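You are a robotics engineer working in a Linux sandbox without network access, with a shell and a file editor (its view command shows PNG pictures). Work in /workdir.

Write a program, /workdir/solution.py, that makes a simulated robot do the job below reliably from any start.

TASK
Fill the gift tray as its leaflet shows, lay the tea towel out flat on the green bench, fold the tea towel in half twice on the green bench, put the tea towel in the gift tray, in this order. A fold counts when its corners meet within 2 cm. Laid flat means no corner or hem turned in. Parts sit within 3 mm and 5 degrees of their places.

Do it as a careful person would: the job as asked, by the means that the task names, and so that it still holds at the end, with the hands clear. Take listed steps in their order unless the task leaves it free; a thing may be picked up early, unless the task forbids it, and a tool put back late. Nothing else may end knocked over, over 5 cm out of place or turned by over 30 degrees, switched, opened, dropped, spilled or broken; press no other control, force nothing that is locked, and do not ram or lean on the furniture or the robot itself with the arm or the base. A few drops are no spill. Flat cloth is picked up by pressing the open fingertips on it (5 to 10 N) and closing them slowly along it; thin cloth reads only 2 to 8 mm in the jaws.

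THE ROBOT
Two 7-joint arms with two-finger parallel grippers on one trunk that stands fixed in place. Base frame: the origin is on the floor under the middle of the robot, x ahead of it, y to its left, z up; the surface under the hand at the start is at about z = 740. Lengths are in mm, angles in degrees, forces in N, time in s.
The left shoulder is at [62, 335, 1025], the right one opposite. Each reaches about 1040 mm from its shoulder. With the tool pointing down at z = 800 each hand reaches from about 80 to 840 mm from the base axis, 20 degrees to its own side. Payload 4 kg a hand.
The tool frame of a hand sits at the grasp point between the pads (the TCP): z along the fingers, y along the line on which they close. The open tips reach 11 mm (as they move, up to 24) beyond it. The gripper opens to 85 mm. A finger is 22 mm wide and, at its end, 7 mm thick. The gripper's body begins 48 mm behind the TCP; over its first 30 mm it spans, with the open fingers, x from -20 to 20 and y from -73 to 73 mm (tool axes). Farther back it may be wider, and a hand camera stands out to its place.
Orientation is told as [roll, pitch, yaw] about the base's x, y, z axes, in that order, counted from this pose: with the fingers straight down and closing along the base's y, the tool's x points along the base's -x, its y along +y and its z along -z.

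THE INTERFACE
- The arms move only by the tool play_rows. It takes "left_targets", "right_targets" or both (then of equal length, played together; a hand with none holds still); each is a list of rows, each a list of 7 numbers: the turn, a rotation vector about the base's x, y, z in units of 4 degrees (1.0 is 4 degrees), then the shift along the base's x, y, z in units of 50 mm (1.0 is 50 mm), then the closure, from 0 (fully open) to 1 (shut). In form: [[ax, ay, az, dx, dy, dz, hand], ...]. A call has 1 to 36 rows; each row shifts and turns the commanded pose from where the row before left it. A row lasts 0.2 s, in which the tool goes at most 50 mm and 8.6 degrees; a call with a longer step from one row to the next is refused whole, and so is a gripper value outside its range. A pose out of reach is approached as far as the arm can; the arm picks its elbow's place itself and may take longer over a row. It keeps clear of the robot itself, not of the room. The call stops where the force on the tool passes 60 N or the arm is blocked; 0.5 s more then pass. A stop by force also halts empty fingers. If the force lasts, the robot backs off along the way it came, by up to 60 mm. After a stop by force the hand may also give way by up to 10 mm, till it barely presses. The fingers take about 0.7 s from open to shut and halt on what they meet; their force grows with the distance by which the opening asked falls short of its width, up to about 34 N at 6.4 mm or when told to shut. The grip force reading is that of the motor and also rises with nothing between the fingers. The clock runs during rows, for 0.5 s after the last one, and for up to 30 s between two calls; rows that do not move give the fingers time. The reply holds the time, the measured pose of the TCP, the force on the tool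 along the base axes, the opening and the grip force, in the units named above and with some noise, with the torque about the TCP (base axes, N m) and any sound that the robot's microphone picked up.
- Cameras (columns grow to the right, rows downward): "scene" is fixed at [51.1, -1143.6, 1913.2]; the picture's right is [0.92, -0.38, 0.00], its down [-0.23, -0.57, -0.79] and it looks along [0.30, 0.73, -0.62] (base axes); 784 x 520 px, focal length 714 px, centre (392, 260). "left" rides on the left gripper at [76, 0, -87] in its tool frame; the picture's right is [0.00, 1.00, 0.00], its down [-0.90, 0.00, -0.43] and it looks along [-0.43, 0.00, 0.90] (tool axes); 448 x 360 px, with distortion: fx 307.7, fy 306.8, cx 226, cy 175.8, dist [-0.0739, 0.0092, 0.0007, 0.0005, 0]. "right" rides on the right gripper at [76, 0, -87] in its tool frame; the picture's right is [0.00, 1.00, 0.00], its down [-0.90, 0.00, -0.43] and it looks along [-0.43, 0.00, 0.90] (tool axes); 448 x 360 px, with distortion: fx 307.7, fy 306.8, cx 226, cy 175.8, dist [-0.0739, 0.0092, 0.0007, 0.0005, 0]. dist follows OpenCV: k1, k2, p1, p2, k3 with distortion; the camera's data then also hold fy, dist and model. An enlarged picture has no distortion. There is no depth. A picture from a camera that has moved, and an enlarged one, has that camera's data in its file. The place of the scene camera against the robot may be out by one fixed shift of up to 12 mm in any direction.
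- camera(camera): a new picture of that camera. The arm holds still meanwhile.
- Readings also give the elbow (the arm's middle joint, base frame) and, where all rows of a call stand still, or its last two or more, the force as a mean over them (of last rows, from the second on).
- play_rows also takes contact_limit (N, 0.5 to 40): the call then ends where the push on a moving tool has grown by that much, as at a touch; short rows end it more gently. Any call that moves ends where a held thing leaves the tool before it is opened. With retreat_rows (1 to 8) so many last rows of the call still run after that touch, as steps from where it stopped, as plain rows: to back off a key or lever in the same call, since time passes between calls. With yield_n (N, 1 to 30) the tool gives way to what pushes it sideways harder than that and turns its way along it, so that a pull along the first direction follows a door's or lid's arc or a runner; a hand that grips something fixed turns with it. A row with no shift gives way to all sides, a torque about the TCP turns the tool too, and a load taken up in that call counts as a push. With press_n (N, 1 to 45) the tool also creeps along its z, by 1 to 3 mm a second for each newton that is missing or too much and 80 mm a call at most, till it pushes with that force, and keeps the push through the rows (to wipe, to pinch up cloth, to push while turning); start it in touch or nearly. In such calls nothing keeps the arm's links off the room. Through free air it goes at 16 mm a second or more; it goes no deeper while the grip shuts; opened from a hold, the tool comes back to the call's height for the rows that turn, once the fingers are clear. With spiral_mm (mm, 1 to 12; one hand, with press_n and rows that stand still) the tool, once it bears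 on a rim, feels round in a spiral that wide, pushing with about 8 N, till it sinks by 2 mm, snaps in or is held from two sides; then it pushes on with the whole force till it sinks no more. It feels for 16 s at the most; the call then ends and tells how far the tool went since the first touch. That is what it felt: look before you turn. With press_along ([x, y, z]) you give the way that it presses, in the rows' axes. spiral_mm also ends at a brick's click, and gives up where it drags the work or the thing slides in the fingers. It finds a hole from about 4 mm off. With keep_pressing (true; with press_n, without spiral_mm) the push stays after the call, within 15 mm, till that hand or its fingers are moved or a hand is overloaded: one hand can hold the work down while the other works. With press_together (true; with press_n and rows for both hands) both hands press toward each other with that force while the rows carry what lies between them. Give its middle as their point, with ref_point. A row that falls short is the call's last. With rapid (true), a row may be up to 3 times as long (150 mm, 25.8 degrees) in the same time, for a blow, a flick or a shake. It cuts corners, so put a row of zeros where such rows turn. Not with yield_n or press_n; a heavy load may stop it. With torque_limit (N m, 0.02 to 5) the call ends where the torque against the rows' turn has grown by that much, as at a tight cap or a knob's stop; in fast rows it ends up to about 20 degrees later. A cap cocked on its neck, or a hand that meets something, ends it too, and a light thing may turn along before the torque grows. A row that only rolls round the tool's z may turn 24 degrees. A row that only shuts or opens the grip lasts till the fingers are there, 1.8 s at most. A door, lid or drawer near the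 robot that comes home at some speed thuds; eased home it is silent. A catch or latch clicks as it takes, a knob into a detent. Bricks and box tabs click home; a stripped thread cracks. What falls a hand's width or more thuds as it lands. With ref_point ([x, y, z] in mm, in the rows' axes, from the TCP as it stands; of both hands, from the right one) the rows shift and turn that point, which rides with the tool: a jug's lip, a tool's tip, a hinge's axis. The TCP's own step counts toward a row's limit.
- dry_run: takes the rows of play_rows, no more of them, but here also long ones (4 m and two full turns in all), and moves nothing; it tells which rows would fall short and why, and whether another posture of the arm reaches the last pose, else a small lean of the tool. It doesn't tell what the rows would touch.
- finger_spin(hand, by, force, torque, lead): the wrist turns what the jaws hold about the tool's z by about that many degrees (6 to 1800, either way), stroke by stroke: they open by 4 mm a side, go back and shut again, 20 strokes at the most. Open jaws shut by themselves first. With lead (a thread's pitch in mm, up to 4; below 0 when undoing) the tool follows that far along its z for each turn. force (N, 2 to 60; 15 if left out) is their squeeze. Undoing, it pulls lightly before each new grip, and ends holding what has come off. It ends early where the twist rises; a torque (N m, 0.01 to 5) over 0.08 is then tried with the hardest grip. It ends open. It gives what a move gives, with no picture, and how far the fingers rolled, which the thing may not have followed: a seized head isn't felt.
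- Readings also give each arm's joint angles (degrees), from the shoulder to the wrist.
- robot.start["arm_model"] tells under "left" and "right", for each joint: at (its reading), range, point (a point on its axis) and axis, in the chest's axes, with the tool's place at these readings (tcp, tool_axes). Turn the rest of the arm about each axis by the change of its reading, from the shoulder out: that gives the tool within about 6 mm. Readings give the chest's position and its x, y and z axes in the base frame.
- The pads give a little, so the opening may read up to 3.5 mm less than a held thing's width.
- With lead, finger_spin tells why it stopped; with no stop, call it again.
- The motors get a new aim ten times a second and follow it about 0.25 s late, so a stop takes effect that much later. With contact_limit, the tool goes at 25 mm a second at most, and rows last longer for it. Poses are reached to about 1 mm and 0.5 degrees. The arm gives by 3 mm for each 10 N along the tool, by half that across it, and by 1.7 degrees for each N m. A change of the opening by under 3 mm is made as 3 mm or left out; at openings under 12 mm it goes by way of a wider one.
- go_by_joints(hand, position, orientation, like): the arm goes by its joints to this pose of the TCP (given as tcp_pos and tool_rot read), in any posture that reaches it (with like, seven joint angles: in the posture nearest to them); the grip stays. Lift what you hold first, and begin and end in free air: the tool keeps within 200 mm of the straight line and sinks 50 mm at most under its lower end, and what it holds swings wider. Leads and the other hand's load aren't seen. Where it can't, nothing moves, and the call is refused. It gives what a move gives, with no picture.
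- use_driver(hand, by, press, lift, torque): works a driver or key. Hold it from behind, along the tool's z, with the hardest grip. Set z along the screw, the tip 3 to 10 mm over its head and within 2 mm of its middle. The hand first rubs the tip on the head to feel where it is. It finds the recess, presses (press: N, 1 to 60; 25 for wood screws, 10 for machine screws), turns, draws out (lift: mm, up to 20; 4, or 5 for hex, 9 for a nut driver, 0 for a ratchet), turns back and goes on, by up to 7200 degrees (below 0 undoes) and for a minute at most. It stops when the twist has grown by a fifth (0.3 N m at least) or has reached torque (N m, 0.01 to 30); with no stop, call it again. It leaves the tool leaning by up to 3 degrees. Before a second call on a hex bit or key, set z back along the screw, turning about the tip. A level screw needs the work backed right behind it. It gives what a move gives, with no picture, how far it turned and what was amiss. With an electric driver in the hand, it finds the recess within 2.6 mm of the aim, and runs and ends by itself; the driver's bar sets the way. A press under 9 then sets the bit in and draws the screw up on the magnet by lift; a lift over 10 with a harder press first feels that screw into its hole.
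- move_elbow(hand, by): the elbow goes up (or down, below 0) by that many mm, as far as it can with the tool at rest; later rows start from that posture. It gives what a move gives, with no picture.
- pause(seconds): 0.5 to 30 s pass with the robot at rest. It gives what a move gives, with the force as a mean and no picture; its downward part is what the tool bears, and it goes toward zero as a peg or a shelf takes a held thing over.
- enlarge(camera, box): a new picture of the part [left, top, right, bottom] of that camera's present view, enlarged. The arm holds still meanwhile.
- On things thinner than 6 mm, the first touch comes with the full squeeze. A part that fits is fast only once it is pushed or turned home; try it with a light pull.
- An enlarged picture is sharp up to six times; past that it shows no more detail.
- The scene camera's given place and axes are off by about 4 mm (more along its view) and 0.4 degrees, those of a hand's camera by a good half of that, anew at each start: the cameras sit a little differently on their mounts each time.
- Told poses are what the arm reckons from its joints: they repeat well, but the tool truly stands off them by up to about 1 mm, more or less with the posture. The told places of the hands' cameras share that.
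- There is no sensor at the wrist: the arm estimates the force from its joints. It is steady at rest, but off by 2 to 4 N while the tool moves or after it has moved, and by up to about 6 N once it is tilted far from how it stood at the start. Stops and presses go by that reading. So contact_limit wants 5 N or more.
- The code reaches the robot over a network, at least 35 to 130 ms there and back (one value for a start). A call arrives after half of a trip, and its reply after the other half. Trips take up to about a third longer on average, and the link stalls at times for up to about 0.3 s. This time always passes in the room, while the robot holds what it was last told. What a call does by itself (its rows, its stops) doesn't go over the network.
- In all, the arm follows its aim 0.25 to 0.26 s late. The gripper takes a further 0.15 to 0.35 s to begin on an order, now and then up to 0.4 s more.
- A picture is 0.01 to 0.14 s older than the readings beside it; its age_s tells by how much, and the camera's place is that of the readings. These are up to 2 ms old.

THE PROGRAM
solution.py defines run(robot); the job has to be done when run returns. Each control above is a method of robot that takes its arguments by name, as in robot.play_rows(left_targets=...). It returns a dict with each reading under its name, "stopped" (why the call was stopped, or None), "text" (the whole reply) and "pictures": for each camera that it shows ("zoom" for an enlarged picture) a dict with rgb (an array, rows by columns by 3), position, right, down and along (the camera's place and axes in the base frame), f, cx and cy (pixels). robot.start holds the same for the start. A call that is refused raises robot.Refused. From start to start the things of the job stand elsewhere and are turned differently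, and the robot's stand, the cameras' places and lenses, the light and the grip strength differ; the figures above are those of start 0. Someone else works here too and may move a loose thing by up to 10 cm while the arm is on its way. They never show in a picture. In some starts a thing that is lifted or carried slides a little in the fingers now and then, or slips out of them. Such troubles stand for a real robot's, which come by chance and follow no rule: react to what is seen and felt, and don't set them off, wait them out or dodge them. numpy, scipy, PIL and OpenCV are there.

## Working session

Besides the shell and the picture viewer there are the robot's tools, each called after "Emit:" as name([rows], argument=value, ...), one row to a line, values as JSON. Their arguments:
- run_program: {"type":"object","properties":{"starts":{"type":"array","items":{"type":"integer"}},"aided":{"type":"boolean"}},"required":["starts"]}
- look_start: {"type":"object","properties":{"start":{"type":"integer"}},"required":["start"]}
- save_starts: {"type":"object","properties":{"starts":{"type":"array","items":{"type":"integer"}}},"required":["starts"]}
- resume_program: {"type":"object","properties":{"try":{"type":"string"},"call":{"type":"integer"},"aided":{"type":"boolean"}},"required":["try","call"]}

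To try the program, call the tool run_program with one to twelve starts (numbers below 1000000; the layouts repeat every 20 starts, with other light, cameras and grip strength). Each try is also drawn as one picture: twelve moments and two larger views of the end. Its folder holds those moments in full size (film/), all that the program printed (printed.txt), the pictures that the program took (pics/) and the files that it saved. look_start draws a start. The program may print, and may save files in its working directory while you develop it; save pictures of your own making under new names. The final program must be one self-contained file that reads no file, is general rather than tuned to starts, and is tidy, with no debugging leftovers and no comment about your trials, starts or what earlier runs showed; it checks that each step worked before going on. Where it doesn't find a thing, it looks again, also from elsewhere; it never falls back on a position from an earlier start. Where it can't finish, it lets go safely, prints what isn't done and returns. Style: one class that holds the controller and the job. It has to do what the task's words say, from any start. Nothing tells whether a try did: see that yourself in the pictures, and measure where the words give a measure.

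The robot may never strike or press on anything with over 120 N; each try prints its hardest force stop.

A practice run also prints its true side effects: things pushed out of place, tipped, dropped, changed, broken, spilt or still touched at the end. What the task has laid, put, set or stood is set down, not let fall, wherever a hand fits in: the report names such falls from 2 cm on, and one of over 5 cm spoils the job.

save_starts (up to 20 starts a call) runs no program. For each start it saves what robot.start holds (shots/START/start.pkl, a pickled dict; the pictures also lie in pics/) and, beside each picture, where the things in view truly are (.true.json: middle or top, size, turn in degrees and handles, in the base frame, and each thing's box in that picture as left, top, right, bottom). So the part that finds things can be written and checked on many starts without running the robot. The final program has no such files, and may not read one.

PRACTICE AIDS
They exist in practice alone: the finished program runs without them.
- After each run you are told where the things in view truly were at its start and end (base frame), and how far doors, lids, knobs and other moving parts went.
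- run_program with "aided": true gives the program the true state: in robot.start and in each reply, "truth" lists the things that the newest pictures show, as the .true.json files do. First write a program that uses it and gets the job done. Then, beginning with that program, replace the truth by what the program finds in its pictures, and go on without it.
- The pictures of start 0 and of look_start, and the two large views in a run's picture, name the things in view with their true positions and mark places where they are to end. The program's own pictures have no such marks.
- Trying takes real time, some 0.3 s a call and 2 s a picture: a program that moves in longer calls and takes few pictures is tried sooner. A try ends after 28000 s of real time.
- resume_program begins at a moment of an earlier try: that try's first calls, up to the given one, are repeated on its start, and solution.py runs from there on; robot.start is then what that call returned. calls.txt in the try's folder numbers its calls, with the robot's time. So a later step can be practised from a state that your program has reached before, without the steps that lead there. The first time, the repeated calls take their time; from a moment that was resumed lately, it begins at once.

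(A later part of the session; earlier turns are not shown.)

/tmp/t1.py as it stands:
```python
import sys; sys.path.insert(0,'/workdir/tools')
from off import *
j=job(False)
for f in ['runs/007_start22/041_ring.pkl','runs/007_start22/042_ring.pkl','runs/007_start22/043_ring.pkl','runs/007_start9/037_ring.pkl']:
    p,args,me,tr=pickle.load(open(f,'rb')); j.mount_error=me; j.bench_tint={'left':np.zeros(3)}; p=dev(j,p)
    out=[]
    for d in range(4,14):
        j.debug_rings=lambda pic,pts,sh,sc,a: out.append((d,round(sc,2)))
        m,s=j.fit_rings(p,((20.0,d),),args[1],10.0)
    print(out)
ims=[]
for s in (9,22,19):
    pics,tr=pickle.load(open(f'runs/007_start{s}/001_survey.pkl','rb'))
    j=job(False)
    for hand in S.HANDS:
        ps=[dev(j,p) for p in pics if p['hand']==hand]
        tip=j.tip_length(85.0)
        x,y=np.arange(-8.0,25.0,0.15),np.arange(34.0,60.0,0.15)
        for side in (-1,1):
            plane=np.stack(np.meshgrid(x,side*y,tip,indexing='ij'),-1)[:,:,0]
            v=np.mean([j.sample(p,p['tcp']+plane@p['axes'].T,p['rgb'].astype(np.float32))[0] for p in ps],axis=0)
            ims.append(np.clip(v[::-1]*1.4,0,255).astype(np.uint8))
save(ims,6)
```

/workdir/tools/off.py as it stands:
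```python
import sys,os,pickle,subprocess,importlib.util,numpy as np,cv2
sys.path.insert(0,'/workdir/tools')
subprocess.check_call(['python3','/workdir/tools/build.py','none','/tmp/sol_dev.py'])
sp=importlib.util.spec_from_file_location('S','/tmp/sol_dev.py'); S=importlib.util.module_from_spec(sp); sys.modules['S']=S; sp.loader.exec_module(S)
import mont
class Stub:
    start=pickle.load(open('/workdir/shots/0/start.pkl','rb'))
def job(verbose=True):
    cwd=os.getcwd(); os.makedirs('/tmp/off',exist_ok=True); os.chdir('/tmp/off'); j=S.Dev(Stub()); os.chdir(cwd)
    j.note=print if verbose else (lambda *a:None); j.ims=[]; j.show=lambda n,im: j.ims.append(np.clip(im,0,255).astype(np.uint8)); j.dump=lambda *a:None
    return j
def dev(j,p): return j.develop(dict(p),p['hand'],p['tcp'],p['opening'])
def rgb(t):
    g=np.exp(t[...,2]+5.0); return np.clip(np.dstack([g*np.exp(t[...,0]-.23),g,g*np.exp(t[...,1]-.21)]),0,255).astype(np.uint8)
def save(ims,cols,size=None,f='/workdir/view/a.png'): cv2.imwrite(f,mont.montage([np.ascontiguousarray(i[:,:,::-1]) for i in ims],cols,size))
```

```bash
cd /workdir; cat dev/20_arms.py; cat dev/dbg.py; cat exp/m11.py exp/all.py; cat tools/build.py
```

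```text
class Failed(Exception):
    """A step that could not be done."""


class GiftTrayJob:
    def __init__(self, robot):
        self.robot = robot
        self.state = robot.start
        self.closure = {hand: 0.0 for hand in HANDS}
        self.mount_error = {hand: np.zeros(3) for hand in HANDS}
        self.bench_tint = {}
        self.grid = MAP_ORIGIN + CELL * np.stack(np.indices(MAP_SHAPE), -1)
        self.places = {}
        self.placed = []
        self.load = np.zeros((0, 3))
        self.clicked = False
        self.tray = None
        self.heights = None
        self.heap = None
        self.front = None
        self.back = None
        self.zone = None
        self.spot = None
        self.steps = []
        self.done = []

    # ------------------------------------------------------------------ moving

    def call(self, control, **arguments):
        reply = getattr(self.robot, control)(**arguments)
        if "left_tcp_pos" in reply:
            self.state = reply
            self.clicked |= any(word in str(reply.get("heard", "")) for word in ("snap", "click"))
        return reply

    def position(self, hand):
        return np.array(self.state[hand + "_tcp_pos"], float)

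    def axes(self, hand):
        return Rotation.from_euler("xyz", self.state[hand + "_tool_rot"], degrees=True).as_matrix() @ DOWN

    def attitude(self, hand):
        return np.array(self.state[hand + "_tool_rot"][::-1], float)

    def opening(self, hand):
        return self.state[hand + "_opening"]

    @staticmethod
    def axes_of(attitude):
        return Rotation.from_euler("xyz", np.asarray(attitude, float)[..., ::-1], degrees=True).as_matrix() @ DOWN

    @staticmethod
    def wrap(angle):
        return (angle + 180.0) % 360.0 - 180.0

    @staticmethod
    def heading(vector):
        return np.degrees(np.arctan2(vector[1], vector[0]))

    @staticmethod
    def direction(angle):
        return np.array([np.cos(np.radians(angle)), np.sin(np.radians(angle))])

    @staticmethod
    def unit(vector):
        return np.asarray(vector, float) / max(np.linalg.norm(vector), 1e-9)

    @staticmethod
    def leftward(vector):
        return np.array([-vector[1], vector[0]], float)

    @staticmethod
    def at(point, height):
        return np.array([point[0], point[1], height], float)

    @staticmethod
    def other(hand):
        return "right" if hand == "left" else "left"

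    def tip(self, hand):
        """Where the shut fingertips are."""
        return self.position(hand) + self.tip_length(0.0) * self.axes(hand)[:, 2]

    def pose(self, tip, attitude, opening=0.0):
        """The pose that has the middle between the fingertips at this point."""
        return np.asarray(tip, float) - self.tip_length(opening) * self.axes_of(attitude)[:, 2], np.asarray(attitude, float)

    def leaning(self, yaw, lean):
        """The attitude of a hand whose wrist leans from over the fingertips; lean is a level vector as long as the angle."""
        turn = Rotation.from_rotvec(self.at(self.leftward(lean), 0.0), degrees=True)
        return (turn * Rotation.from_euler("z", yaw, degrees=True)).as_euler("xyz", degrees=True)[::-1]

    def upright(self, hand):
        """A hand's attitude as the yaw and the lean that leaning takes."""
        axes = self.axes(hand)
        lean = -self.unit(axes[:2, 2]) * np.degrees(np.arccos(min(-axes[2, 2], 1.0)))
        return self.heading(-(self.axes_of(self.leaning(0.0, -lean)) @ DOWN @ axes)[:, 0]), lean

    def free_yaw(self, hand, position, yaw):
        """The yaw counted from the middle of the range that the last joint has at this place."""
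        middle = self.heading(position[:2] - SHOULDER[hand][:2]) + (192.0 if hand == "left" else -192.0)
        return self.wrap(yaw - middle)

    def yaw_change(self, hand, position, yaw):
        """The turn that leads to this yaw at this place and keeps the last joint in its range."""
        here, now = self.position(hand), self.attitude(hand)[0]
        swing = self.wrap(self.heading(position[:2] - SHOULDER[hand][:2]) - self.heading(here[:2] - SHOULDER[hand][:2]))
        joint = self.state[hand + "_joint angles"][6] * (-1.0 if hand == "left" else 1.0)
        turns = self.wrap(yaw - now) + np.array([0.0, -360.0, 360.0])
        return turns[np.argmin(np.maximum(np.abs(joint + turns - swing), 160.0) + 0.01 * np.abs(turns))]

    def reaches(self, hand, position, attitude):
        """Whether the arm has this pose well within its range."""
        wrist = position - WRIST * self.axes_of(attitude)[:, 2] - SHOULDER[hand]
        return 258.0 < np.linalg.norm(wrist) < 715.0 and abs(self.free_yaw(hand, position, attitude[0])) < 145.0

    def play(self, paths, still=0, **options):
        """Takes each hand through its list of (position, attitude) poses, one pose a row."""
        rows = {}
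        for hand, path in paths.items():
            position, axes, rows[hand] = self.position(hand), self.axes(hand), []
            for target, attitude in path:
                turned = self.axes_of(attitude)
                turn = np.degrees(Rotation.from_matrix(turned @ axes.T).as_rotvec())
                rows[hand].append([*(turn / 4.0), *((target - position) / 50.0), self.closure[hand]])
                position, axes = target, turned
            rows[hand] += [[0.0] * 6 + [self.closure[hand]]] * still
        return self.play_rows(rows, **options)

    def play_rows(self, rows, **options):
        count = len(next(iter(rows.values())))
        size = int(np.ceil(count / np.ceil(count / 36)))
        for first in range(0, count, size):
            targets = {hand + "_targets": np.array(part[first:first + size], float).tolist() for hand, part in rows.items()}
            reply = self.call("play_rows", **targets, **options)
            if reply["stopped"]:
                break
        return reply

    def move(self, goals, step=45.0, still=0, **options):
        """Moves the hands together on straight lines; a goal is (position, attitude), None keeps either."""
        spans, count = {}, 1
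        for hand, (position, attitude) in goals.items():
            here, now = self.position(hand), self.attitude(hand)
            position = here if position is None else np.asarray(position, float)
            turn = np.zeros(3)
            if attitude is not None:
                turn = np.array([self.yaw_change(hand, position, attitude[0]), *(np.array(attitude[1:]) - now[1:])])
            spans[hand] = here, position - here, now, turn
            sweep = np.hypot(abs(turn[0]) + 0.5 * abs(turn[2]), np.abs(turn[1:]).sum())
            count = max(count, int(np.ceil(max(np.linalg.norm(position - here) / step, sweep / 8.0))))
        parts = np.arange(1, count + 1) / count
        paths = {hand: [(here + part * shift, now + part * turn) for part in parts] for hand, (here, shift, now, turn) in spans.items()}
        return self.play(paths, still, **options)

    def go(self, hand, position=None, attitude=None, **options):
        return self.move({hand: (position, attitude)}, **options)

    def shift(self, hand, by, **options):
        return self.go(hand, self.position(hand) + by, **options)

    def settle(self, *hands):
        return self.play({hand: [] for hand in hands}, still=2)

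    def set_opening(self, hands, width, rows=1):
        """Takes the fingers to this width, in as many rows."""
        target = float(np.clip(1.0 - width / FULL_OPENING, 0.0, 1.0))
        steps = {hand: np.linspace(1.0 - min(self.opening(hand) / FULL_OPENING, 1.0), target, rows + 1)[1:] for hand in hands}
        self.closure.update({hand: target for hand in hands})
        return self.play_rows({hand: [[0.0] * 6 + [value] for value in steps[hand]] for hand in hands})


import json, pickle, time, traceback
np.set_printoptions(precision=1, suppress=True, linewidth=250)
class Dev(GiftTrayJob):
    shots = 2; press = 8; style = 0; creep = 0.4
    def __init__(self, robot):
        self.f = open('log.txt', 'w'); self.n = 0; self.truth = {}; self.t0 = time.time(); self.k = 0
        super().__init__(robot); self.take(robot.start)
    def take(self, r):
        for o in r.get('truth') or []:
            self.truth[o['name'] + ('_top' if 'top' in o else '')] = o
    def note(self, *a):
        print('#', *a, file=self.f, flush=True)
    def call(self, control, **k):
        self.n += 1
        try: r = super().call(control, **k)
        except Exception as e:
            self.note('REFUSED', control, e); self.n -= 1; raise
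        self.take(r)
        if 'left_tcp_pos' in r:
            hs = [h for h in HANDS if h + '_targets' in k or k.get('hand') == h] or HANDS
            o = {a: b for a, b in k.items() if 'targets' not in a}
            s = f"[{self.n} t{r['t']:.0f}] " + ('' if control == 'play_rows' else control + ' ') + (str(o) if o else '')
            for h in hs:
                s += f" {h[0].upper()} p{r[h+'_tcp_pos']} a{[round(v) for v in r[h+'_tool_rot'][::-1]]} F{r[h+'_wrist_force']} o{r[h+'_opening']} g{r[h+'_gripper_force']} j3={r[h+'_joint angles'][2]:.0f} j7={r[h+'_joint angles'][6]:.0f} ey={r[h+'_elbow'][1]:.0f}".replace(', ', ' ')
            extra = [l for l in r['text'].split('\n') if not l.startswith(('t:', 'left_', 'right_', 'chest', 'left joints', 'right joints'))]
            print(s, ' | '.join(extra), file=self.f, flush=True)
        return r
    def dump(self, name, obj):
        self.k += 1; pickle.dump(obj, open(f'{self.k:03d}_{name}.pkl', 'wb'))
    def show(self, name, im):
        self.k += 1; cv2.imwrite(f'{self.k:03d}_{name}.jpg', np.clip(im, 0, 255).astype(np.uint8)[:, :, ::-1]); self.note('saved', f'{self.k:03d}_{name}')
    def true_towel(self):
        if not self.truth: return None
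        t = self.truth.get('tea towel')
        if t: self.note('TRUE towel', np.array(t['own_corners']).astype(int).tolist(), t['lies_open'], t['top_z']); return np.array(t['own_corners'])
def run(robot):
    j = Dev(robot)
    try: experiment(j)
    except Exception: j.note(traceback.format_exc()); print('CRASH', traceback.format_exc()[-300:])
    j.note('real time', round(time.time() - j.t0))
def _debug_rings(self, picture, pts, share, score, args):
    self.dump('ring', ({k: v for k, v in picture.items() if k not in ('tint', 'free')}, args, self.mount_error, dict(self.truth))); self.k -= 1
    im = picture['rgb'].copy()
    im[picture['free'] < 0.5] //= 2
    for u, v in self.project(picture, pts[::2]):
        cv2.circle(im, (int(round(u)), int(round(v))), 1, (255, 0, 255), -1)
    cv2.putText(im, f'{share:.2f} {score:.2f}', (5, 350), 0, 0.6, (255, 255, 0), 2)
    self.show('ring', im)
Dev.debug_rings = _debug_rings
NAMES = dict(zip(PARTS, ['candle tin', 'tin lid', 'match jar', 'jar cork', 'beeswax votive']))
def _true_part(self, name):
    o = self.truth.get(NAMES[name])
    if o: self.note('TRUE', name, o['centre'], o['foot_top_z'], 'tilt', o['tilt'], 'yaw', o['yaw'])
def _true_tray_frame(self, p):
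    o = self.truth.get('gift tray')
    if not o: return None
    a = self.direction(o['yaw']); d = p[:2] - o['centre'][:2]
    return np.array([d @ a, d @ [-a[1], a[0]]])
Dev.true_part = _true_part; Dev.true_tray_frame = _true_tray_frame

def _resume(self):
    for h in HANDS: self.closure[h] = 1.0 if self.opening(h) < 12 else 1 - min(self.opening(h) / 85, 1)
Dev.resume = _resume
def _variant(self):
    import os
    for k in range(40):
        try: os.mkdir(f'/workdir/tmp_v/{k}'); return k
        except FileExistsError: continue
Dev.variant = _variant
def _true_line(self):
    t = self.truth.get('tea towel')
    if not t: return ''
    c = np.array(t['own_corners']); d = [round(np.linalg.norm(c[a] - c[b])) for a, b in ((0, 1), (3, 2), (0, 3), (1, 2), (0, 2), (1, 3))]
    return f"TRUE {c.astype(int).tolist()} open {t['lies_open']} top {t['top_z']:.0f} d {d}".replace(', ', ',')
Dev.true_line = _true_line
def _rgb(t):
    g = np.exp(t[..., 2] + 5.0); return np.clip(np.dstack([g * np.exp(t[..., 0] - .23), g, g * np.exp(t[..., 1] - .21)]), 0, 255).astype(np.uint8)
def _debug_shape(self, pictures, tints, seen, mask):
    self.dump('shape', ([{k: v for k, v in p.items() if k not in ('tint', 'free')} for p in pictures], dict(self.truth), self.mount_error, self.bench_tint)); self.k -= 1
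    im = _rgb(tints) * seen[..., None].astype(np.uint8)
    im[mask & ~ndimage.binary_erosion(mask)] = (0, 0, 255)
    t = self.truth.get('tea towel')
    for c in (t['own_corners'] if t else []):
        i, k = ((np.array(c[:2]) - MAP_ORIGIN) / CELL).round().astype(int); cv2.circle(im, (int(k), int(i)), 3, (255, 255, 0), 1)
    lo = 100 if not mask.any() or self.grid[mask][:, 1].mean() < 150 else 290
    self.show('shape', np.ascontiguousarray(im[10:290, lo:lo + 400][::-1, ::-1])); self.note('R view', self.true_line())
Dev.debug_shape = _debug_shape
def _debug_corner(self, picture, guess, corner):
    im = picture['rgb'].copy()
    for p, col in ((guess, (0, 0, 255)), (corner, (255, 255, 0))):
        if p is not None: cv2.circle(im, tuple(int(v) for v in self.project(picture, self.at(p, 743.0))), 4, col, 1)
    self.show('corner', im)
    t = self.truth.get('tea towel'); near = None
    if t and corner is not None:
        c = np.array(t['own_corners']); near = (c - self.at(corner, 740))[np.argsort(np.linalg.norm(c[:, :2] - corner, axis=1))[:2]].round().tolist()
    self.note('corner', guess, corner, 'true minus seen', near)
Dev.debug_corner = _debug_corner
def _debug_held(self, what, hands):
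    if self.truth:
        if not hands: self.call('camera', camera='left')
        for h in list(hands)[:self.shots if what.split()[0] in ('down','free','packet') or self.steps[-1:] != ['diagonal'] else 0]: self.show(what.split()[0], self.call('camera', camera=h)['pictures'][h]['rgb'])
    self.note('R', what, self.n, [self.opening(h) for h in hands], [self.tip(h).round().astype(int).tolist() for h in hands], self.true_line())
Dev.debug_held = _debug_held
def _refind(self):
    for h in HANDS: self.robot.start.setdefault('pictures', {})[h] = self.call('camera', camera=h)['pictures'][h]
    self.resume(); self.survey(); self.placed = [s[0] for s in STEPS]; self.done = [JOBS[0]]
    for name, well, _ in STEPS: self.places[name] = self.at(self.tray_point(WELLS[well][0]), BENCH + SEAT[name] + PARTS[name].height)
Dev.refind = _refind
def _quick(self, tag):
    import os
    f = f'/workdir/cache_{tag}.pkl'; keys = 'tray heights heap front bench_tint mount_error places placed done zone spot back'.split()
    if os.path.exists(f):
        d, pics = pickle.load(open(f, 'rb')); self.__dict__.update(d); self.robot.start['pictures'] = pics; self.resume()
    else:
        self.refind(); self.plan_bench(); pickle.dump(({k: getattr(self, k) for k in keys}, {h: self.robot.start['pictures'][h] for h in HANDS}), open(f, 'wb'))
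Dev.quick = _quick
def closeup(j, spots, tag):
    goals={}
    for hand,(point,yaw) in spots.items():
        att=np.array([yaw,-9.5,0.0]); lens=j.lens(hand,np.zeros(3),j.axes_of(att))
        goals[hand]=(point-180.0*lens['along']-lens['position'],att); j.closure[hand]=0.0
    j.move({h:(j.at(p,880.0),a) for h,(p,a) in goals.items()}); j.move(goals,still=2)
    for hand,(point,yaw) in spots.items():
        p=j.picture(hand,point,55.0)
        j.dump(tag,({k:v for k,v in p.items() if k not in ('tint','free')},dict(j.truth),j.bench_tint,point)); j.k-=1
        im=p['rgb'].copy(); t=j.truth.get('tea towel')
        for c in (t['own_corners'] if t else []):
            cv2.circle(im,tuple(int(v) for v in np.clip(j.project(p,np.array(c,float)),-999,999)),2,(255,255,0),1)
        j.show(tag,im)
def experiment(j):
    j.quick('7'); j.steps+=['diagonal','hem']; j.plan_bench=lambda: None
    class Stop(Exception): pass
    real=j.view_towel
    def view():
        if time.time()-j.t0>850 or j.steps.count('press')==2 or j.steps.count('diagonal')>1 or j.steps.count('hem')>1:
            real(); raise Stop()
        return real()
    j.view_towel=view
    sweep=j.sweep
    def skewed(middle,height,facing=None,span=None,lean=0.0,step=20.0,**o):
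        if step==11.0 and j.steps.count('fold')==1: facing-=4.0
        return sweep(middle,height,facing,span,lean,step,**o)
    j.sweep=skewed
    try: j.pack_towel()
    except Stop: pass
    j.note('R END',j.true_line())
def experiment(j):
    real=j.view_towel
    class Stop(Exception): pass
    def view():
        late=time.time()-j.t0
        if late>3500 or late>3000 and j.last_step() not in ('fold','press'): raise Stop()
        return real()
    j.view_towel=view
    try: j.run()
    except Stop: pass
    j.note('R END',j.true_line())
import sys,glob
# build.py EXPERIMENT -> dev build ; build.py final -> clean build
src=''.join(open(f).read() for f in sorted(glob.glob('/workdir/dev/[0-9][0-9]_*.py')))
if sys.argv[1]=='final':
    src=''.join(l for l in src.splitlines(True) if '#DBG' not in l)+'\n\ndef run(robot):\n    GiftTrayJob(robot).run()\n'
else:
    src+=open('/workdir/dev/dbg.py').read()+open(f'/workdir/exp/{sys.argv[1]}.py').read()
out=sys.argv[2] if len(sys.argv)>2 else '/workdir/solution.py'
open(out,'w').write(src); compile(src,out,'exec')
```

```bash
cd /workdir; ls old exp; ls *.md *.txt 2>/dev/null; ls runs | tail -60 | tr '\n' ' '; python3 tools/layers.py 090 | cut -c1-200 | head -120
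```

```text
exp:
all.py
c1.py
c2.py
c3.py
c4.py
c5.py
c6.py
c7.py
close.py
d1.py
d2.py
d3.py
d4.py
d5.py
d6.py
d7.py
d8.py
d9.py
e1.py
e2.py
e3.py
f1.py
f2.py
f3.py
f4.py
f5.py
f6.py
f7.py
f8.py
f9.py
fill.py
g1.py
g2.py
g3.py
m1.py
m10.py
m11.py
m2.py
m3.py
m4.py
m5.py
m6.py
m7.py
m8.py
m9.py
none.py
p1.py
prim.py
survey.py
t1.py
t2.py
t3.py
t_common.py
towel.py

old:
10_b088.py
10_b090.py
60_b077.py
60_b079.py
60_b087.py
60_b088.py
60_ridge.py
70_arc.py
70_b077.py
70_b079.py
70_b087.py
70_b088.py
70_b090.py
70_ridge.py
70_zlay.py
064_start7 065_start7 066_start7 067_start7 068_start7 069_start7 070_start7 071_start7 072_start7 073_start7 074_start7 075_start7 076_start7 077_start124 077_start125 077_start126 077_start127 077_start128 077_start129 077_start130 077_start131 077_start132 077_start133 077_start134 077_start135 078_start7 079_start7 080_start7 081_start7 082_start7 083_start7 084_start7 085_start7 086_start7 087_start136 087_start137 087_start138 087_start139 087_start140 087_start141 087_start142 087_start143 087_start147 087_start149 087_start151 087_start153 088_start7 089_start7 090_start144 090_start145 090_start146 090_start148 090_start150 090_start152 090_start154 090_start155 090_start156 090_start160 090_start162 090_start173 144
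   1 pinched (352,115,745) ( -6, -2,  1)  L3-L4 ( -5, -1, 21) [14.0, 7.6]
   1  down    (350,119,746) ( -5, -1,  0) (  1,-42, 31) (  9,-50, 12) 
   1  free    (350,120,744) ( -5, -1,  1) ( -6, -4,  7) (  0,-15, 17) 
   s2 lifted  (341,135,744) ( -4, -3,  0) ( -4, -6,  7) (  4,-14, 16) 
   s2 lifted  (361,188,741) ( -4,  0,  0) ( -5,  0,  8) (  1,  0, 17) 
   2  pinched (414,188,743) ( -1,  2,  7) ( -1, -1,  9) ( -2, -3, 16) [9.7]
      behind 0
   2  packet  (534,192,1001) (  1,  1,  9) (  1, -2, 11) (  2, -5, 18) 
   2  down    (391,415,753) (  0,  2,  6) ( -1, -1,  8) ( -2, -4, 15) 
   2  free    (353,418,745) ( -7,  0,  0) (-14, -5,  3) (-21, -8, 19) 
   2  drawn   (362,423,745) ( -5, -1,  1) ( -6, -6,  4) ( -2, -8, 13) 
145
   1 pinched (384,118,741) ( -5, -3,  2)  L3-L4 ( -3, -1, 10) [14.1, 6.5]
   1  down    (386,123,741) ( -5, -2,  2) ( 11,-50, 69) (  1,-65, 39) 
   1  free    (386,123,741) ( -5, -2,  2) (  1, -2, 12) (  9,-34, 30) 
   s2 lifted  (381,133,741) ( -4, -3,  2) (  2, -1, 11) ( 15,-30, 30) 
   s2 lifted  (413,200,741) ( -6,  0,  2) (  1,  0, 11) (  6,-26, 32) 
   2  pinched (463,187,743) ( -3,  0, -2) ( -5,  3,  7) (  3,-41, 42) [15.6]
      behind 0
   2  packet  (585,170,1003) ( -6, -9, -7) ( -9, -3,  6) (  6,-44, 43) 
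   2  down    (532,292,745) ( -1, 94,  4) (-108,140,  1) (-92,103, 42) 
   2  free    (532,292,745) ( -1, 94,  4) (-159,120,  4) (-119, 99, 31) 
   2  drawn   (543,285,757) ( 12, 97,-12) (-141,134, -9) (-126,110, 18) 
148
   1 pinched (349,117,741) (  6,  0, 14)  L3-L4 (  2,  0, 35) [3.3, 6.3]
   1  down    (347,112,741) (  8,  0, 16) ( 10,-23, 45) (  9,-39, 14) 
   1  free    (348,112,741) (  3,  4,  4) (  3,  5,  6) (  5,-13, 26) 
   s2 lifted  (343,129,741) (  3,  5,  4) (  3,  5,  6) (  7,-11, 25) 
   s2 lifted  (366,182,741) (  3, -1,  2) (  4, -1,  4) (  5,-13, 39) 
   2  pinched (425,172,741) ( -1,  0,  6) (  0,  5, 22) ( -5,-13, 37) [15.3]
      behind 0
   2  packet  (535,158,990) (  1,  0,  8) ( 17, -3, 32) ( 12,-21, 47) 
   2  down    (364,388,746) (  3,  0,  3) ( 17,  3, 27) ( 11,-15, 40) 
   2  free    (355,389,745) ( -6,  1,  0) (  6,  4, 12) ( -6, -8, 31) 
   2  drawn   (359,397,745) (  0,  2,  3) ( 17,  4,  2) (  5, -8, 23) 
152
   1 pinched (358,118,741) ( 11, -1,  8)  L3-L4 ( 12, -1, 32) [4.0, 6.4]
   1  down    (358,126,741) ( 12, -1,  8) ( 17,-37, 70) (  4,-51, 41) 
   1  free    (358,126,741) ( 12, -1,  9) (  9,  4, 16) (  4,-10, 33) 
   s2 lifted  (351,132,741) ( 11,  4,  9) (  8,  7, 16) (  8, -8, 33) 
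   s2 lifted  (381,214,741) ( 11, -1,  9) ( 10,  4, 16) (  4, -8, 32) 
   2  pinched (436,200,741) (  6,  0,  7) (  3, 12, 19) (  3,  6, 24) [8.0]
      behind 0
   2  packet  (556,187,997) (  5,  4, 10) (  8, 15, 24) (  9,  9, 29) 
   2  down    (301,464,747) (  4,  2,  9) (  2, 14, 23) (  2,  8, 28) 
   2  free    (298,461,745) (-16, 11,  0) (-35, 19,  0) (-56,  8,  8) 
   2  drawn   (326,448,745) (-36, 28,  0) (-47, 34, 11) (-53, 22, 26) 
155
   1 pinched (374, 87,741) (  2,  1,  1)  L3-L4 (-17,  0, 18) [3.6, 6.9]
   1  down    (371, 91,741) (  3,  2,  1) (  4,-23, 47) ( 21,-32, 31) 
   1  free    (372, 91,741) (  2,  3,  1) (  0,  5,  3) ( 12, -4, 10) 
   s2 lifted  (368, 99,741) (  2,  3,  1) ( -2,  5,  3) ( 11, -1,  7) 
   s2 lifted  (390,161,741) (  3,  2,  0) (  1,  2,  3) ( 17,  5, 20) 
   2  pinched (405,132,742) (  2,  4,  0) (  1,  5,  3) ( 56,-27, 36) [32.3]
156
   1 pinched (388,124,741) (  3,  4, 10)  L3-L4 (-15,  0, 18) [2.8, 5.6]
   1  down    (405,127,741) (  3,  3,  9) (  1,-60, 67) ( 15,-68, 52) 
   1  free    (405,127,741) (  3,  3,  9) ( 11,-85, 25) ( 23,-87,  7) 
   s2 lifted  (401,128,741) (  3,  4,  9) ( 36,-72, 20) ( 50,-76,  6) 
   s2 lifted  (423,210,741) (  4,  2,  9) (  6,-78,  7) ( 19,-103,  7) 
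   s2 lifted  (424,213,741) (  4,  2,  9) (  9,-79,  8) ( 21,-103,  7) 
   s2 lifted  (417,219,741) (  3,  6,  8) ( 18,  2, 20) ( 22,-106,  7) 
156
   1 pinched (334,140,744) (  1,-13, 22)  L3-L4 ( -3, -2, 37) [3.1, 5.6]
   1  down    (334,143,744) ( -1,-11, 18) (  9,-36, 60) ( 17,-51, 28) 
   1  free    (334,143,743) ( -9, -6,  7) ( -6,  5,  5) (  4, -8, 23) 
   s2 lifted  (327,156,743) ( -7, -8,  6) ( -7,  3,  5) (  5, -7, 22) 
   s2 lifted  (343,228,742) (-10, -3,  9) ( -7,  0,  8) (  2, -9, 29) 
   2  pinched (395,220,757) ( -1, -2, -1) ( -3,  4, -2) ( -4,  3,  5) [7.6]
      behind 0
   2  packet  (516,223,1015) ( -1, -3, -1) ( -3,  3, -1) ( -1,  2,  6) 
   2  down    (390,450,760) ( -1, -3,  2) ( -3,  3,  1) ( -3,  2,  8) 
   2  free    (379,455,755) (-17, -3,-10) (-24,  4, -6) (-28,  0, -1) 
   2  drawn   (406,457,755) (-29, -2, -9) (-30,  3, -8) (-33, -2, -3) 
160
   1 pinched (374,108,741) (  3,  5,  1)  L3-L4 (  2, -5, 17) [8.1, 6.1]
   1  down    (374,108,741) (  3,  4,  1) (  4,-45, 40) (  3,-48, 18) 
   1  free    (374,108,741) (  4,  4,  1) (  1,  4,  9) (  1, -6, 19) 
   s2 lifted  (372,117,741) (  3,  5,  1) (  1,  4,  9) (  3, -4, 18) 
   s2 lifted  (374,126,741) (  3,  6,  1) (  1,  6,  7) (  5,  4, 12) 
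   2  pinched (434,123,741) (  8, 13, 13) ( -1, 13, 16) ( -2, 11, 17) [10.7]
      behind 0
   2  packet  (552,140,1001) ( 11, 15, 12) (  2, 13, 19) (  1, 10, 20) 
   2  down    (366,451,751) ( 16, 15,  8) (  4, 15, 13) (  3, 12, 13) 
   2  free    (360,458,745) (-16,  9,  2) (-37,  4,  1) (-42,  4,  7) 
   2  drawn   (373,459,745) (-23,  3,  0) (-29,  6, 13) (-28,  3, 21) 
173
   1 pinched (347, 97,741) ( 10, -2,  1)  L3-L4 (-26, -2, 15) [3.3, 3.7]
   1  down    (344, 91,741) ( 10,  2,  2) (  7,-21, 41) ( 35,-25, 30) 
   1  free    (345, 92,741) (  4,  2,  1) (  3,  7, 15) ( 22, -1, 11) 
   s2 lifted  (342,106,741) (  3,  2,  1) (  1,  7, 15) ( 21,  3, 11) 
   s2 lifted  (353,173,741) (  0, -2,  2) (  0,  0,  8) ( 20, -2, 11) 
   2  pinched (412,175,746) (  1,  2, 11) ( -4,  2, 20) ( -8,-13, 34) [7.8]
      behind 0
   2  packet  (530,184,1005) (  3,  1, 11) (  3,  2, 19) (  4,-13, 36) 
   2  down    (427,324,750) (  0,  1, 12) ( -3,  2, 19) ( -7,-13, 36) 
   2  free    (404,331,745) ( -2, -4,  0) (-26, -1,  9) (-26,-14, 11) 
   2  drawn   (428,338,745) (-16, -1,  0) (-15,  0,  6) (-13,-13,  5) 
```

```bash
cd /workdir; ls -lt --time-style=+%H:%M exp | awk '{print $6,$7}' | head -45 | tr '\n' ' '; echo; grep -l "packet" exp/*.py old/*.py | tr '\n' ' '; echo; grep -n -A8 "def put_in_tray" old/70_arc.py old/70_zlay.py old/70_b077.py old/70_ridge.py | cut -c1-190
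```

```text
  10:38 all.py 10:23 m11.py 09:38 m10.py 08:09 m9.py 07:54 m8.py 06:48 m7.py 06:37 t3.py 06:37 prim.py 05:25 close.py 05:17 t2.py 05:09 t1.py 05:09 t_common.py 05:02 m6.py 04:51 f1.py 04:23 p1.py 03:43 m5.py 00:34 m4.py 00:17 m3.py 00:06 m2.py 23:46 m1.py 22:15 towel.py 21:59 g3.py 21:48 g2.py 21:33 g1.py 21:25 f9.py 21:09 f8.py 21:05 f7.py 20:58 f6.py 20:45 f5.py 20:36 f4.py 20:23 f3.py 20:06 f2.py 19:26 e3.py 19:17 e2.py 19:10 e1.py 19:01 d9.py 18:56 d8.py 18:45 d7.py 18:37 d6.py 18:34 d5.py 18:30 d4.py 18:22 d3.py 18:16 d2.py 18:11 d1.py 
exp/m8.py exp/prim.py exp/t1.py exp/t3.py exp/t_common.py old/70_arc.py old/70_b077.py old/70_b079.py old/70_b087.py old/70_b088.py old/70_b090.py old/70_ridge.py old/70_zlay.py 
old/70_arc.py:329:    def put_in_tray(self, shape):
old/70_arc.py-330-        """Takes the packet by the end at which all its layers lie open, and lays it down in the free room like a card."""
old/70_arc.py-331-        self.steps.append("tray")
old/70_arc.py-332-        a, b, _, _ = self.squared(shape)
old/70_arc.py-333-        grip = Grip(b, self.unit(b - a), (48.0, 72.0)[self.style // 3], -self.leftward(self.unit(b - a)), 4)
old/70_arc.py-334-        way = self.direction(self.tray[2] + 90.0)
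old/70_arc.py-335-        way *= np.sign(way[0])
old/70_arc.py-336-        turn = self.wrap(self.heading(-way) - self.heading(grip.across))
old/70_arc.py-337-        self.park("right")
--
old/70_zlay.py:329:    def put_in_tray(self, shape):
old/70_zlay.py-330-        """Takes the packet across the corner in which all four lie, and lays it down in the free room like a card."""
old/70_zlay.py-331-        self.steps.append("tray")
old/70_zlay.py-332-        grip = self.corner_grip(self.squared(shape)[3], -shape.left - shape.ahead, 25.0, FULL_OPENING)
old/70_zlay.py-333-        along = self.direction(self.tray[2] + 90.0)
old/70_zlay.py-334-        along *= np.sign(along[0])
old/70_zlay.py-335-        across = self.leftward(along)
old/70_zlay.py-336-        turn = self.wrap(self.heading(along - across) - self.heading(grip.outward))
old/70_zlay.py-337-        self.park("right")
--
old/70_b077.py:343:    def put_in_tray(self, shape):
old/70_b077.py-344-        """Takes the packet by all four layers of its near side, and lays it down in the free room like a card."""
old/70_b077.py-345-        self.steps.append("tray")
old/70_b077.py-346-        a, _, _, d = corners = self.squared(shape)
old/70_b077.py-347-        inward = -self.leftward(self.unit(a - d))
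old/70_b077.py-348-        grip = Grip(a, self.unit(a - d), 50.0, inward, 65.0, 55.0, 5.0, -1.0)
old/70_b077.py-349-        self.park("right")
old/70_b077.py-350-        self.pinch({"left": grip})
old/70_b077.py-351-        along = self.direction(self.tray[2] + 90.0)
--
old/70_ridge.py:308:    def put_in_tray(self, shape):
old/70_ridge.py-309-        """Takes the packet across the corner in which all four lie, and lays it down in the free room like a card."""
old/70_ridge.py-310-        self.steps.append("tray")
old/70_ridge.py-311-        corner, inward = shape.corners[3], self.unit(shape.left + shape.ahead)
old/70_ridge.py-312-        if self.style % 2:
old/70_ridge.py-313-            corner, inward = shape.corners[1], -inward
old/70_ridge.py-314-        along = self.direction(self.tray[2] + 90.0)
old/70_ridge.py-315-        along *= np.sign(along[0])
old/70_ridge.py-316-        across = self.leftward(along)
```

```bash
cd /workdir; cat tools/pick.py; cat tools/mont.py; grep -n "STATE\|R in tray\|real time" runs/090_start152/log.txt runs/090_start160/log.txt runs/090_start144/log.txt | cut -c1-150; grep -n -i "force\|stop" runs/090_start152/log.txt | cut -c1-330 | head
```

```text
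#!/usr/bin/env python3
"""pick.py RUN START FROM_STATE_INDEX(count of that state) STATE tag:idx,... -> files after the n-th given state"""
import sys,re
run,start,state,nth,spec=sys.argv[1:6]
d=f'runs/{run}_start{start}'; n=0; on=False; files=[]
for l in open(d+'/log.txt'):
    if l.startswith('# R STATE') and not on and l.split()[6]==state:
        n+=1; on=n==int(nth)
    if on and l.startswith('# saved'): files.append(l.split()[2])
out=[]
for s in spec.split(','):
    t,i=s.split(':'); f=[x for x in files if x.endswith('_'+t)]
    if int(i)<len(f): out.append(f'{d}/{f[int(i)]}.jpg')
print(' '.join(out))
import sys, cv2, numpy as np
def montage(ims, cols, size=None):
    if size is None: size=(ims[0].shape[1], ims[0].shape[0])
    ims=[cv2.resize(i,size,interpolation=cv2.INTER_AREA) if (i.shape[1],i.shape[0])!=size else i for i in ims]
    while len(ims)%cols: ims.append(np.zeros_like(ims[0]))
    return np.vstack([np.hstack(ims[i:i+cols]) for i in range(0,len(ims),cols)])
if __name__=='__main__':
    out=sys.argv[1]; cols=int(sys.argv[2]); w=int(sys.argv[3])
    ims=[]
    for f in sys.argv[4:]:
        i=cv2.imread(f); 
        if not ims: size=(w,int(i.shape[0]*w/i.shape[1]))
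        i=cv2.resize(i,size,interpolation=cv2.INTER_AREA)
        cv2.putText(i,f[-28:],(3,12),0,0.4,(0,255,255),1)
        ims.append(i)
    cv2.imwrite(out,montage(ims,cols))
runs/090_start152/log.txt:238:# R STATE 158 181 folds -1 []
runs/090_start152/log.txt:282:# R STATE 195 272 folds -1 ['diagonal']
runs/090_start152/log.txt:319:# R STATE 221 313 folds s0 ['diagonal', 'hem']
runs/090_start152/log.txt:335:# R STATE 233 329 folds 0 ['diagonal', 'hem', 'smooth']
runs/090_start152/log.txt:387:# R STATE 270 386 folds s1 ['hem', 'smooth', 'fold']
runs/090_start152/log.txt:416:# R STATE 292 418 folds 1 ['smooth', 'fold', 'press']
runs/090_start152/log.txt:463:# R STATE 325 467 folds s2 ['fold', 'press', 'fold']
runs/090_start152/log.txt:492:# R STATE 347 496 folds 2 ['press', 'fold', 'press']
runs/090_start152/log.txt:539:# R in tray 1.0 1.1 [[-78.0, -87.0], [-79.0, 113.0], [57.0, 121.0], [87.0, -98.0]]
runs/090_start152/log.txt:541:# real time 2207
runs/090_start160/log.txt:243:# R STATE 161 174 folds -1 []
runs/090_start160/log.txt:288:# R STATE 199 279 folds -1 ['diagonal']
runs/090_start160/log.txt:326:# R STATE 224 317 folds s0 ['diagonal', 'hem']
runs/090_start160/log.txt:342:# R STATE 236 335 folds 0 ['diagonal', 'hem', 'smooth']
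runs/090_start160/log.txt:392:# R STATE 272 386 folds s1 ['hem', 'smooth', 'fold']
runs/090_start160/log.txt:421:# R STATE 294 412 folds 1 ['smooth', 'fold', 'press']
runs/090_start160/log.txt:467:# R STATE 326 457 folds s2 ['fold', 'press', 'fold']
runs/090_start160/log.txt:496:# R STATE 348 484 folds 2 ['press', 'fold', 'press']
runs/090_start160/log.txt:543:# R in tray 0.998 1.11 [[-59.0, -97.0], [-111.0, 118.0], [39.0, 135.0], [86.0, -85.0]]
runs/090_start160/log.txt:545:# real time 2242
runs/090_start144/log.txt:258:# R STATE 169 180 folds -1 []
runs/090_start144/log.txt:344:# R STATE 240 341 folds -1 ['diagonal']
runs/090_start144/log.txt:378:# R STATE 265 378 folds s0 ['diagonal', 'hem']
runs/090_start144/log.txt:394:# R STATE 277 395 folds 0 ['diagonal', 'hem', 'smooth']
runs/090_start144/log.txt:444:# R STATE 313 447 folds s1 ['hem', 'smooth', 'fold']
runs/090_start144/log.txt:473:# R STATE 335 475 folds 1 ['smooth', 'fold', 'press']
runs/090_start144/log.txt:518:# R STATE 366 515 folds s2 ['fold', 'press', 'fold']
runs/090_start144/log.txt:547:# R STATE 388 540 folds 2 ['press', 'fold', 'press']
runs/090_start144/log.txt:594:# R in tray 1.0 1.08 [[-65.0, -93.0], [-73.0, 102.0], [75.0, 120.0], [89.0, -95.0]]
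runs/090_start144/log.txt:596:# real time 2576
48:[33 t46] {'contact_limit': 6} L p[442.6 286.0 792.7] a[90 0 0] F[-0.4 0.3 0.6] o49.9 g25.3 j3=2 j7=86 ey=305 stopped in row 7 (left hand): the force on the tool changed by as much as was asked; the commanded pose now lies on the row's line, as far along as the tool got
88:[59 t72] {'contact_limit': 6} L p[442.1 285.7 805.1] a[90 0 0] F[0.9 -1.5 -0.1] o56.3 g25.3 j3=0 j7=84 ey=310 stopped in row 6 (left hand): the force on the tool changed by as much as was asked; the commanded pose now lies on the row's line, as far along as the tool got
132:[88 t105] {'contact_limit': 6} L p[356.9 288.0 804.8] a[90 0 0] F[-0.1 0.8 0.0] o33.6 g24.6 j3=0 j7=82 ey=310 stopped in row 7 (left hand): the force on the tool changed by as much as was asked; the commanded pose now lies on the row's line, as far along as the tool got
172:[114 t132] {'contact_limit': 6} L p[356.6 286.8 835.6] a[90 0 0] F[-0.9 0.1 0.7] o32.8 g24.3 j3=-2 j7=80 ey=320 stopped in row 6 (left hand): the force on the tool changed by as much as was asked; the commanded pose now lies on the row's line, as far along as the tool got
185:[123 t143] {'contact_limit': 6} L p[357.2 287.1 843.9] a[90 0 0] F[0.1 1.0 1.0] o0.0 g16.1 j3=-3 j7=80 ey=322 stopped in row 5 (left hand): the force on the tool changed by as much as was asked; the commanded pose now lies on the row's line, as far along as the tool got
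221:[146 t168] {'contact_limit': 6} L p[277.6 285.1 792.1] a[90 -15 0] F[-0.4 0.7 1.6] o39.7 g25.3 j3=5 j7=32 ey=229 stopped in row 7 (left hand): the force on the tool changed by as much as was asked; the commanded pose now lies on the row's line, as far along as the tool got
301:[206 t288]  L p[556.6 111.5 773.1] a[-125 0 2] F[0.8 1.7 0.7] o4.0 g2.3 j3=10 j7=-68 ey=183 R p[363.1 -188.2 776.6] a[55 0 -2] F[0.0 -0.7 0.8] o2.4 g20.3 j3=34 j7=-108 ey=-144 stops so far: 1, the hardest at 60 N | stopped in row 2 (left hand): the force on the tool passed its limit at 60 N (the readings are from after the s
302:[207 t290]  L p[554.4 87.2 924.2] a[-125 0 0] F[1.2 0.0 -1.0] o2.9 g25.5 j3=13 j7=-74 ey=190 R p[363.8 -209.0 924.2] a[55 0 0] F[0.0 -1.1 0.9] o2.4 g19.1 j3=55 j7=-127 ey=-222 stops so far: 1, the hardest at 60 N
303:[208 t292]  L p[389.6 41.6 1069.9] a[-93 0 0] F[-0.3 1.2 -0.1] o2.9 g25.5 j3=20 j7=-123 ey=227 R p[389.9 -311.4 1069.9] a[87 0 0] F[0.5 -0.3 1.4] o1.9 g18.9 j3=56 j7=-91 ey=-311 stops so far: 1, the hardest at 60 N
304:[209 t294] {'contact_limit': 6} L p[389.8 48.5 1070.0] a[-93 -1 0] F[-0.8 -2.0 -0.3] o2.9 g25.9 j3=20 j7=-121 ey=232 R p[389.9 -319.8 1069.3] a[88 0 0] F[0.2 1.6 0.6] o1.9 g19.5 j3=57 j7=-89 ey=-311 stops so far: 1, the hardest at 60 N | stopped in row 4 (left hand): the force on the tool changed by as much as was asked; the
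```

```bash
cd /workdir; sed -n 294,301p runs/090_start152/log.txt | cut -c1-520; cat exp/t3.py | cut -c1-220; head -30 exp/t1.py | cut -c1-220
```

```text
[200 t282]  L p[549.6 120.8 796.2] a[-126 0 3] F[0.8 -0.3 0.2] o40.3 g0.1 j3=10 j7=-68 ey=192 R p[354.8 -180.3 797.6] a[54 0 -2] F[0.6 -0.9 0.5] o40.3 g0.0 j3=38 j7=-114 ey=-143 
[201 t283]  L p[550.0 119.9 767.6] a[-126 0 3] F[0.0 0.7 1.0] o40.3 g0.0 j3=10 j7=-68 ey=186 R p[354.9 -180.8 766.8] a[55 0 -2] F[0.6 -1.5 1.2] o40.3 g0.1 j3=31 j7=-109 ey=-137 
[202 t284] {'press_n': 8, 'press_along': [0.0, 0.0, -1.0]} L p[551.0 119.3 763.1] a[-126 0 3] F[-0.7 1.0 8.1] o40.8 g1.5 j3=10 j7=-68 ey=185 R p[354.5 -180.1 763.0] a[55 0 -2] F[-0.3 -2.5 8.7] o40.8 g0.5 j3=30 j7=-108 ey=-138 
[203 t287] {'press_n': 8, 'press_along': [0.0, 0.0, -1.0]} L p[559.1 113.9 765.7] a[-125 0 3] F[-1.6 2.1 9.4] o12.5 g24.1 j3=10 j7=-68 ey=182 R p[362.6 -185.2 765.3] a[55 0 -2] F[-1.0 -0.1 8.9] o2.4 g20.0 j3=31 j7=-107 ey=-140 
# saved 040_pinched
# saved 041_pinched
# R pinched 205 [12.5, 2.4] [[560, 113, 742], [363, -186, 741]] TRUE [[565,-359,741],[360,-190,755],[568,118,750],[367,7,748]] open 0.58 top 762 d [266,230,416,372,477,197]
[206 t288]  L p[556.6 111.5 773.1] a[-125 0 2] F[0.8 1.7 0.7] o4.0 g2.3 j3=10 j7=-68 ey=183 R p[363.1 -188.2 776.6] a[55 0 -2] F[0.0 -0.7 0.8] o2.4 g20.3 j3=34 j7=-108 ey=-144 stops so far: 1, the hardest at 60 N | stopped in row 2 (left hand): the force on the tool passed its limit at 60 N (the readings are from after the stop); the commanded pose is now the measured one
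def nudge(j, hand, point, by, floor, force=6, yaw=None):
    j.closure[hand]=1.0
    att=j.leaning(j.upright(hand)[0] if yaw is None else yaw, np.clip((370.0-point[0])/5.0,0.0,25.0)*AHEAD)
    for h,step in ((60.0,40.0),(6.0,15.0)): j.move({hand:j.pose(j.at(point,floor+h),att)},step=step)
    j.play({hand:[]},still=3,press_n=force,press_along=[0.0,0.0,-1.0])
    j.debug_held('pressed',[])
    n=int(np.ceil(np.linalg.norm(by)/5.0))
    j.play_rows({hand:[[0,0,0,*(np.asarray(by)/n/50.0),0,1.0]]*n+[[0]*6+[1.0]]},press_n=force,press_along=[0.0,0.0,-1.0])
    j.debug_held('dragged',[hand])
    j.move({hand:(j.position(hand)+60.0*UP,None)},step=25.0)
    j.debug_held('free',[hand])
def iron(j, spots, floor, reach, force=8):
    """spots: hand -> (point, way, yaw)"""
    for h in spots: j.closure[h]=1.0
    for hh,step in ((60.0,40.0),(6.0,15.0)): j.move({h:j.pose(j.at(p,floor+hh),(yaw,0.0,0.0)) for h,(p,way,yaw) in spots.items()},step=step)
    j.play({h:[] for h in spots},still=3,press_n=force,press_along=[0.0,0.0,-1.0])
    widths=np.linspace(0.0,reach,9)
    rows={h:[[0,0,0,*(more/2*way/50.0),(j.tip_length(w)-j.tip_length(w-more))/50.0,1.0-w/FULL_OPENING] for more,w in zip(np.diff(widths),widths[1:])] for h,(p,way,yaw) in spots.items()}
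    for h in spots:
        rows[h]=[[0.0]*6+[r[-1]] for r in rows[h][:1]]+[[*a[:6],b[6]] for a,b in zip(rows[h],rows[h][1:]+rows[h][-1:])]
        j.closure[h]=rows[h][-1][-1]
    j.play_rows(rows,press_n=force,press_along=[0.0,0.0,-1.0])
    j.debug_held('ironed',list(spots))
    j.move({h:(j.position(h)+60.0*UP,None) for h in spots},step=25.0)
    j.debug_held('free',list(spots))
def spine_transfer(j, shape, depth=50.0, roll=5.0, held=48.0):
    j.steps.append('tray')
    a,b,c,d=corners=j.squared(shape)
    outward=j.unit(d-c); inward=-j.leftward(outward)
    grip=Grip(d,outward,np.linalg.norm(d-c)/2,inward,depth+10.0,depth,roll,-1.0)
    j.park('right'); j.raise_elbow()
    real=j.find_corner; j.find_corner=lambda h,g,reach=0: g
    j.pinch({'left':grip}); j.find_corner=real
    along=j.direction(j.tray[2]+90.0); along*=np.sign(along[0]); across=j.leftward(along)
    length,yaw=WIDTH/2-held,j.upright('left')[0]
    def swing(foot,way,floor,stops):
        for angle,lean in stops:
            out,up=(length-4.0)*j.direction(angle)
            j.carry({'left':(j.at(foot-out*way,floor+up),j.leaning(yaw,lean*way))},step=18.0)
    foot=j.tip('left')[:2]+length*inward
    swing(foot,inward,BENCH+4.0,((25.0,5.0),(55.0,10.0)))
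    j.carry({'left':(j.at(foot-20.0*inward,BENCH+length+115.0),None)},step=25.0,still=2)
    j.debug_held('packet',['left']); j.show('scene',j.call('camera',camera='scene')['pictures']['scene']['rgb'][100:460,150:598])
    j.raise_elbow()
    foot=j.tray_point(COMPARTMENT[0])+WIDTH/4*across
    yaw+=j.heading(across)-j.heading(inward)
    j.carry({'left':(j.at(foot-5*across,BENCH+length+115.0),j.leaning(yaw,-8.0*across))},step=25.0)
    j.raise_elbow()
    j.carry({'left':(j.at(foot,BENCH+length+25.0),None)},step=20.0,still=3)
    j.debug_held('packet over',['left'])
    swing(foot-8*across,across,BENCH+TRAY_FLOOR+6.0,((80.0,-8.0),(58.0,-8.0),(35.0,-4.0),(15.0,0.0)))
    j.carry({'left':(j.at(foot-(length+2)*across,BENCH+TRAY_FLOOR+10.0),(yaw,0,0))},step=12.0,still=1)
    j.debug_held('down',['left'])
    j.let_go(['left'],-across,40.0,[(on,up,1.0) for on,up in ((2,0),(5,1),(10,2),(15,3),(15,12),(15,30),(15,65))])
    j.debug_held('free',['left'])
    j.view_tray()
def experiment(j):
    j.refind(); j.plan_bench(); j.steps.append('fold')
    shape=j.view_towel()
    a=j.squared(shape)[0]
    j.park('right')
    nudge(j,'left',a+(22,-42),(0,18),BENCH+8,yaw=90.0)
    iron(j,{'left':(a+(24,-75),np.array([0.0,1.0]),180.0)},BENCH+8,62.0)
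    shape=j.view_towel()
    spine_transfer(j,shape)
def transfer(j, shape, which, inset, depth, roll, held):
    j.steps.append('tray')
    a,b,c,d=j.squared(shape)
    corner,other,size={'near':(a,d,217.0),'far':(b,c,217.0),'right':(d,c,147.0)}[which]
    outward=j.unit(corner-other); inward=j.leftward(outward); inward*=np.sign(inward@((a+b+c+d)/4-corner))
    grip=Grip(corner,outward,inset,inward,depth+10.0,depth,roll)
    j.park('right')
    j.pinch({'left':grip})
    along=j.direction(j.tray[2]+90.0); along*=np.sign(along[0])
    turn=j.wrap(j.heading(along)-j.heading(shape.ahead))
    R=Rotation.from_euler('z',turn,degrees=True).as_matrix()[:2,:2]
    length=size-held; start=j.tip('left')[:2]; yaw=j.upright('left')[0]
    foot=start+length*inward
    def on_arc(foot,way,angle,floor): return j.at(foot+(length-6.0)*np.cos(np.radians(angle))*way,floor+(length-6.0)*np.sin(np.radians(angle)))
    for angle,lean in ((25.0,8.0),(55.0,18.0)):
        j.carry({'left':(on_arc(foot,-inward,angle,BENCH+4),j.leaning(yaw,lean*inward))},step=20.0)
    j.carry({'left':(j.at(foot-25*inward,BENCH+length+105.0),j.leaning(yaw,20*inward))},step=25.0,still=2)
    j.debug_held('packet',['left']); j.show('packet',j.call('camera',camera='scene')['pictures']['scene']['rgb'])
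    side=(j.grip_point(grip)-(a+b+c+d)/4)@outward
    way=-R@inward; foot=j.tray_point(COMPARTMENT[0])+R@(side*outward+size/2*inward); yaw+=turn
    j.carry({'left':(j.at(foot,BENCH+length+105.0),j.leaning(yaw,-10*way))},step=25.0)
    j.raise_elbow()
    j.carry({'left':(j.at(foot+0*way,BENCH+length+25.0),None)},step=20.0,still=3)
    j.debug_held('packet over',['left'])
    for angle,share in ((82.0,1.0),(60.0,1.0),(35.0,0.8),(15.0,0.6)):
        j.carry({'left':(on_arc(foot,way,angle,BENCH+TRAY_FLOOR+3),j.leaning(yaw,-10*share*way))},step=16.0)
    j.carry({'left':(j.at(foot+length*way,BENCH+TRAY_FLOOR+10.0),j.leaning(yaw,-4*way))},step=12.0,still=1)
    j.debug_held('down',['left'])
    j.let_go(['left'],way,40.0,[(on,up,1.0) for on,up in ((2,0),(5,1),(10,2),(15,3),(15,12),(15,30),(15,65))])
    j.debug_held('free',['left'])
```

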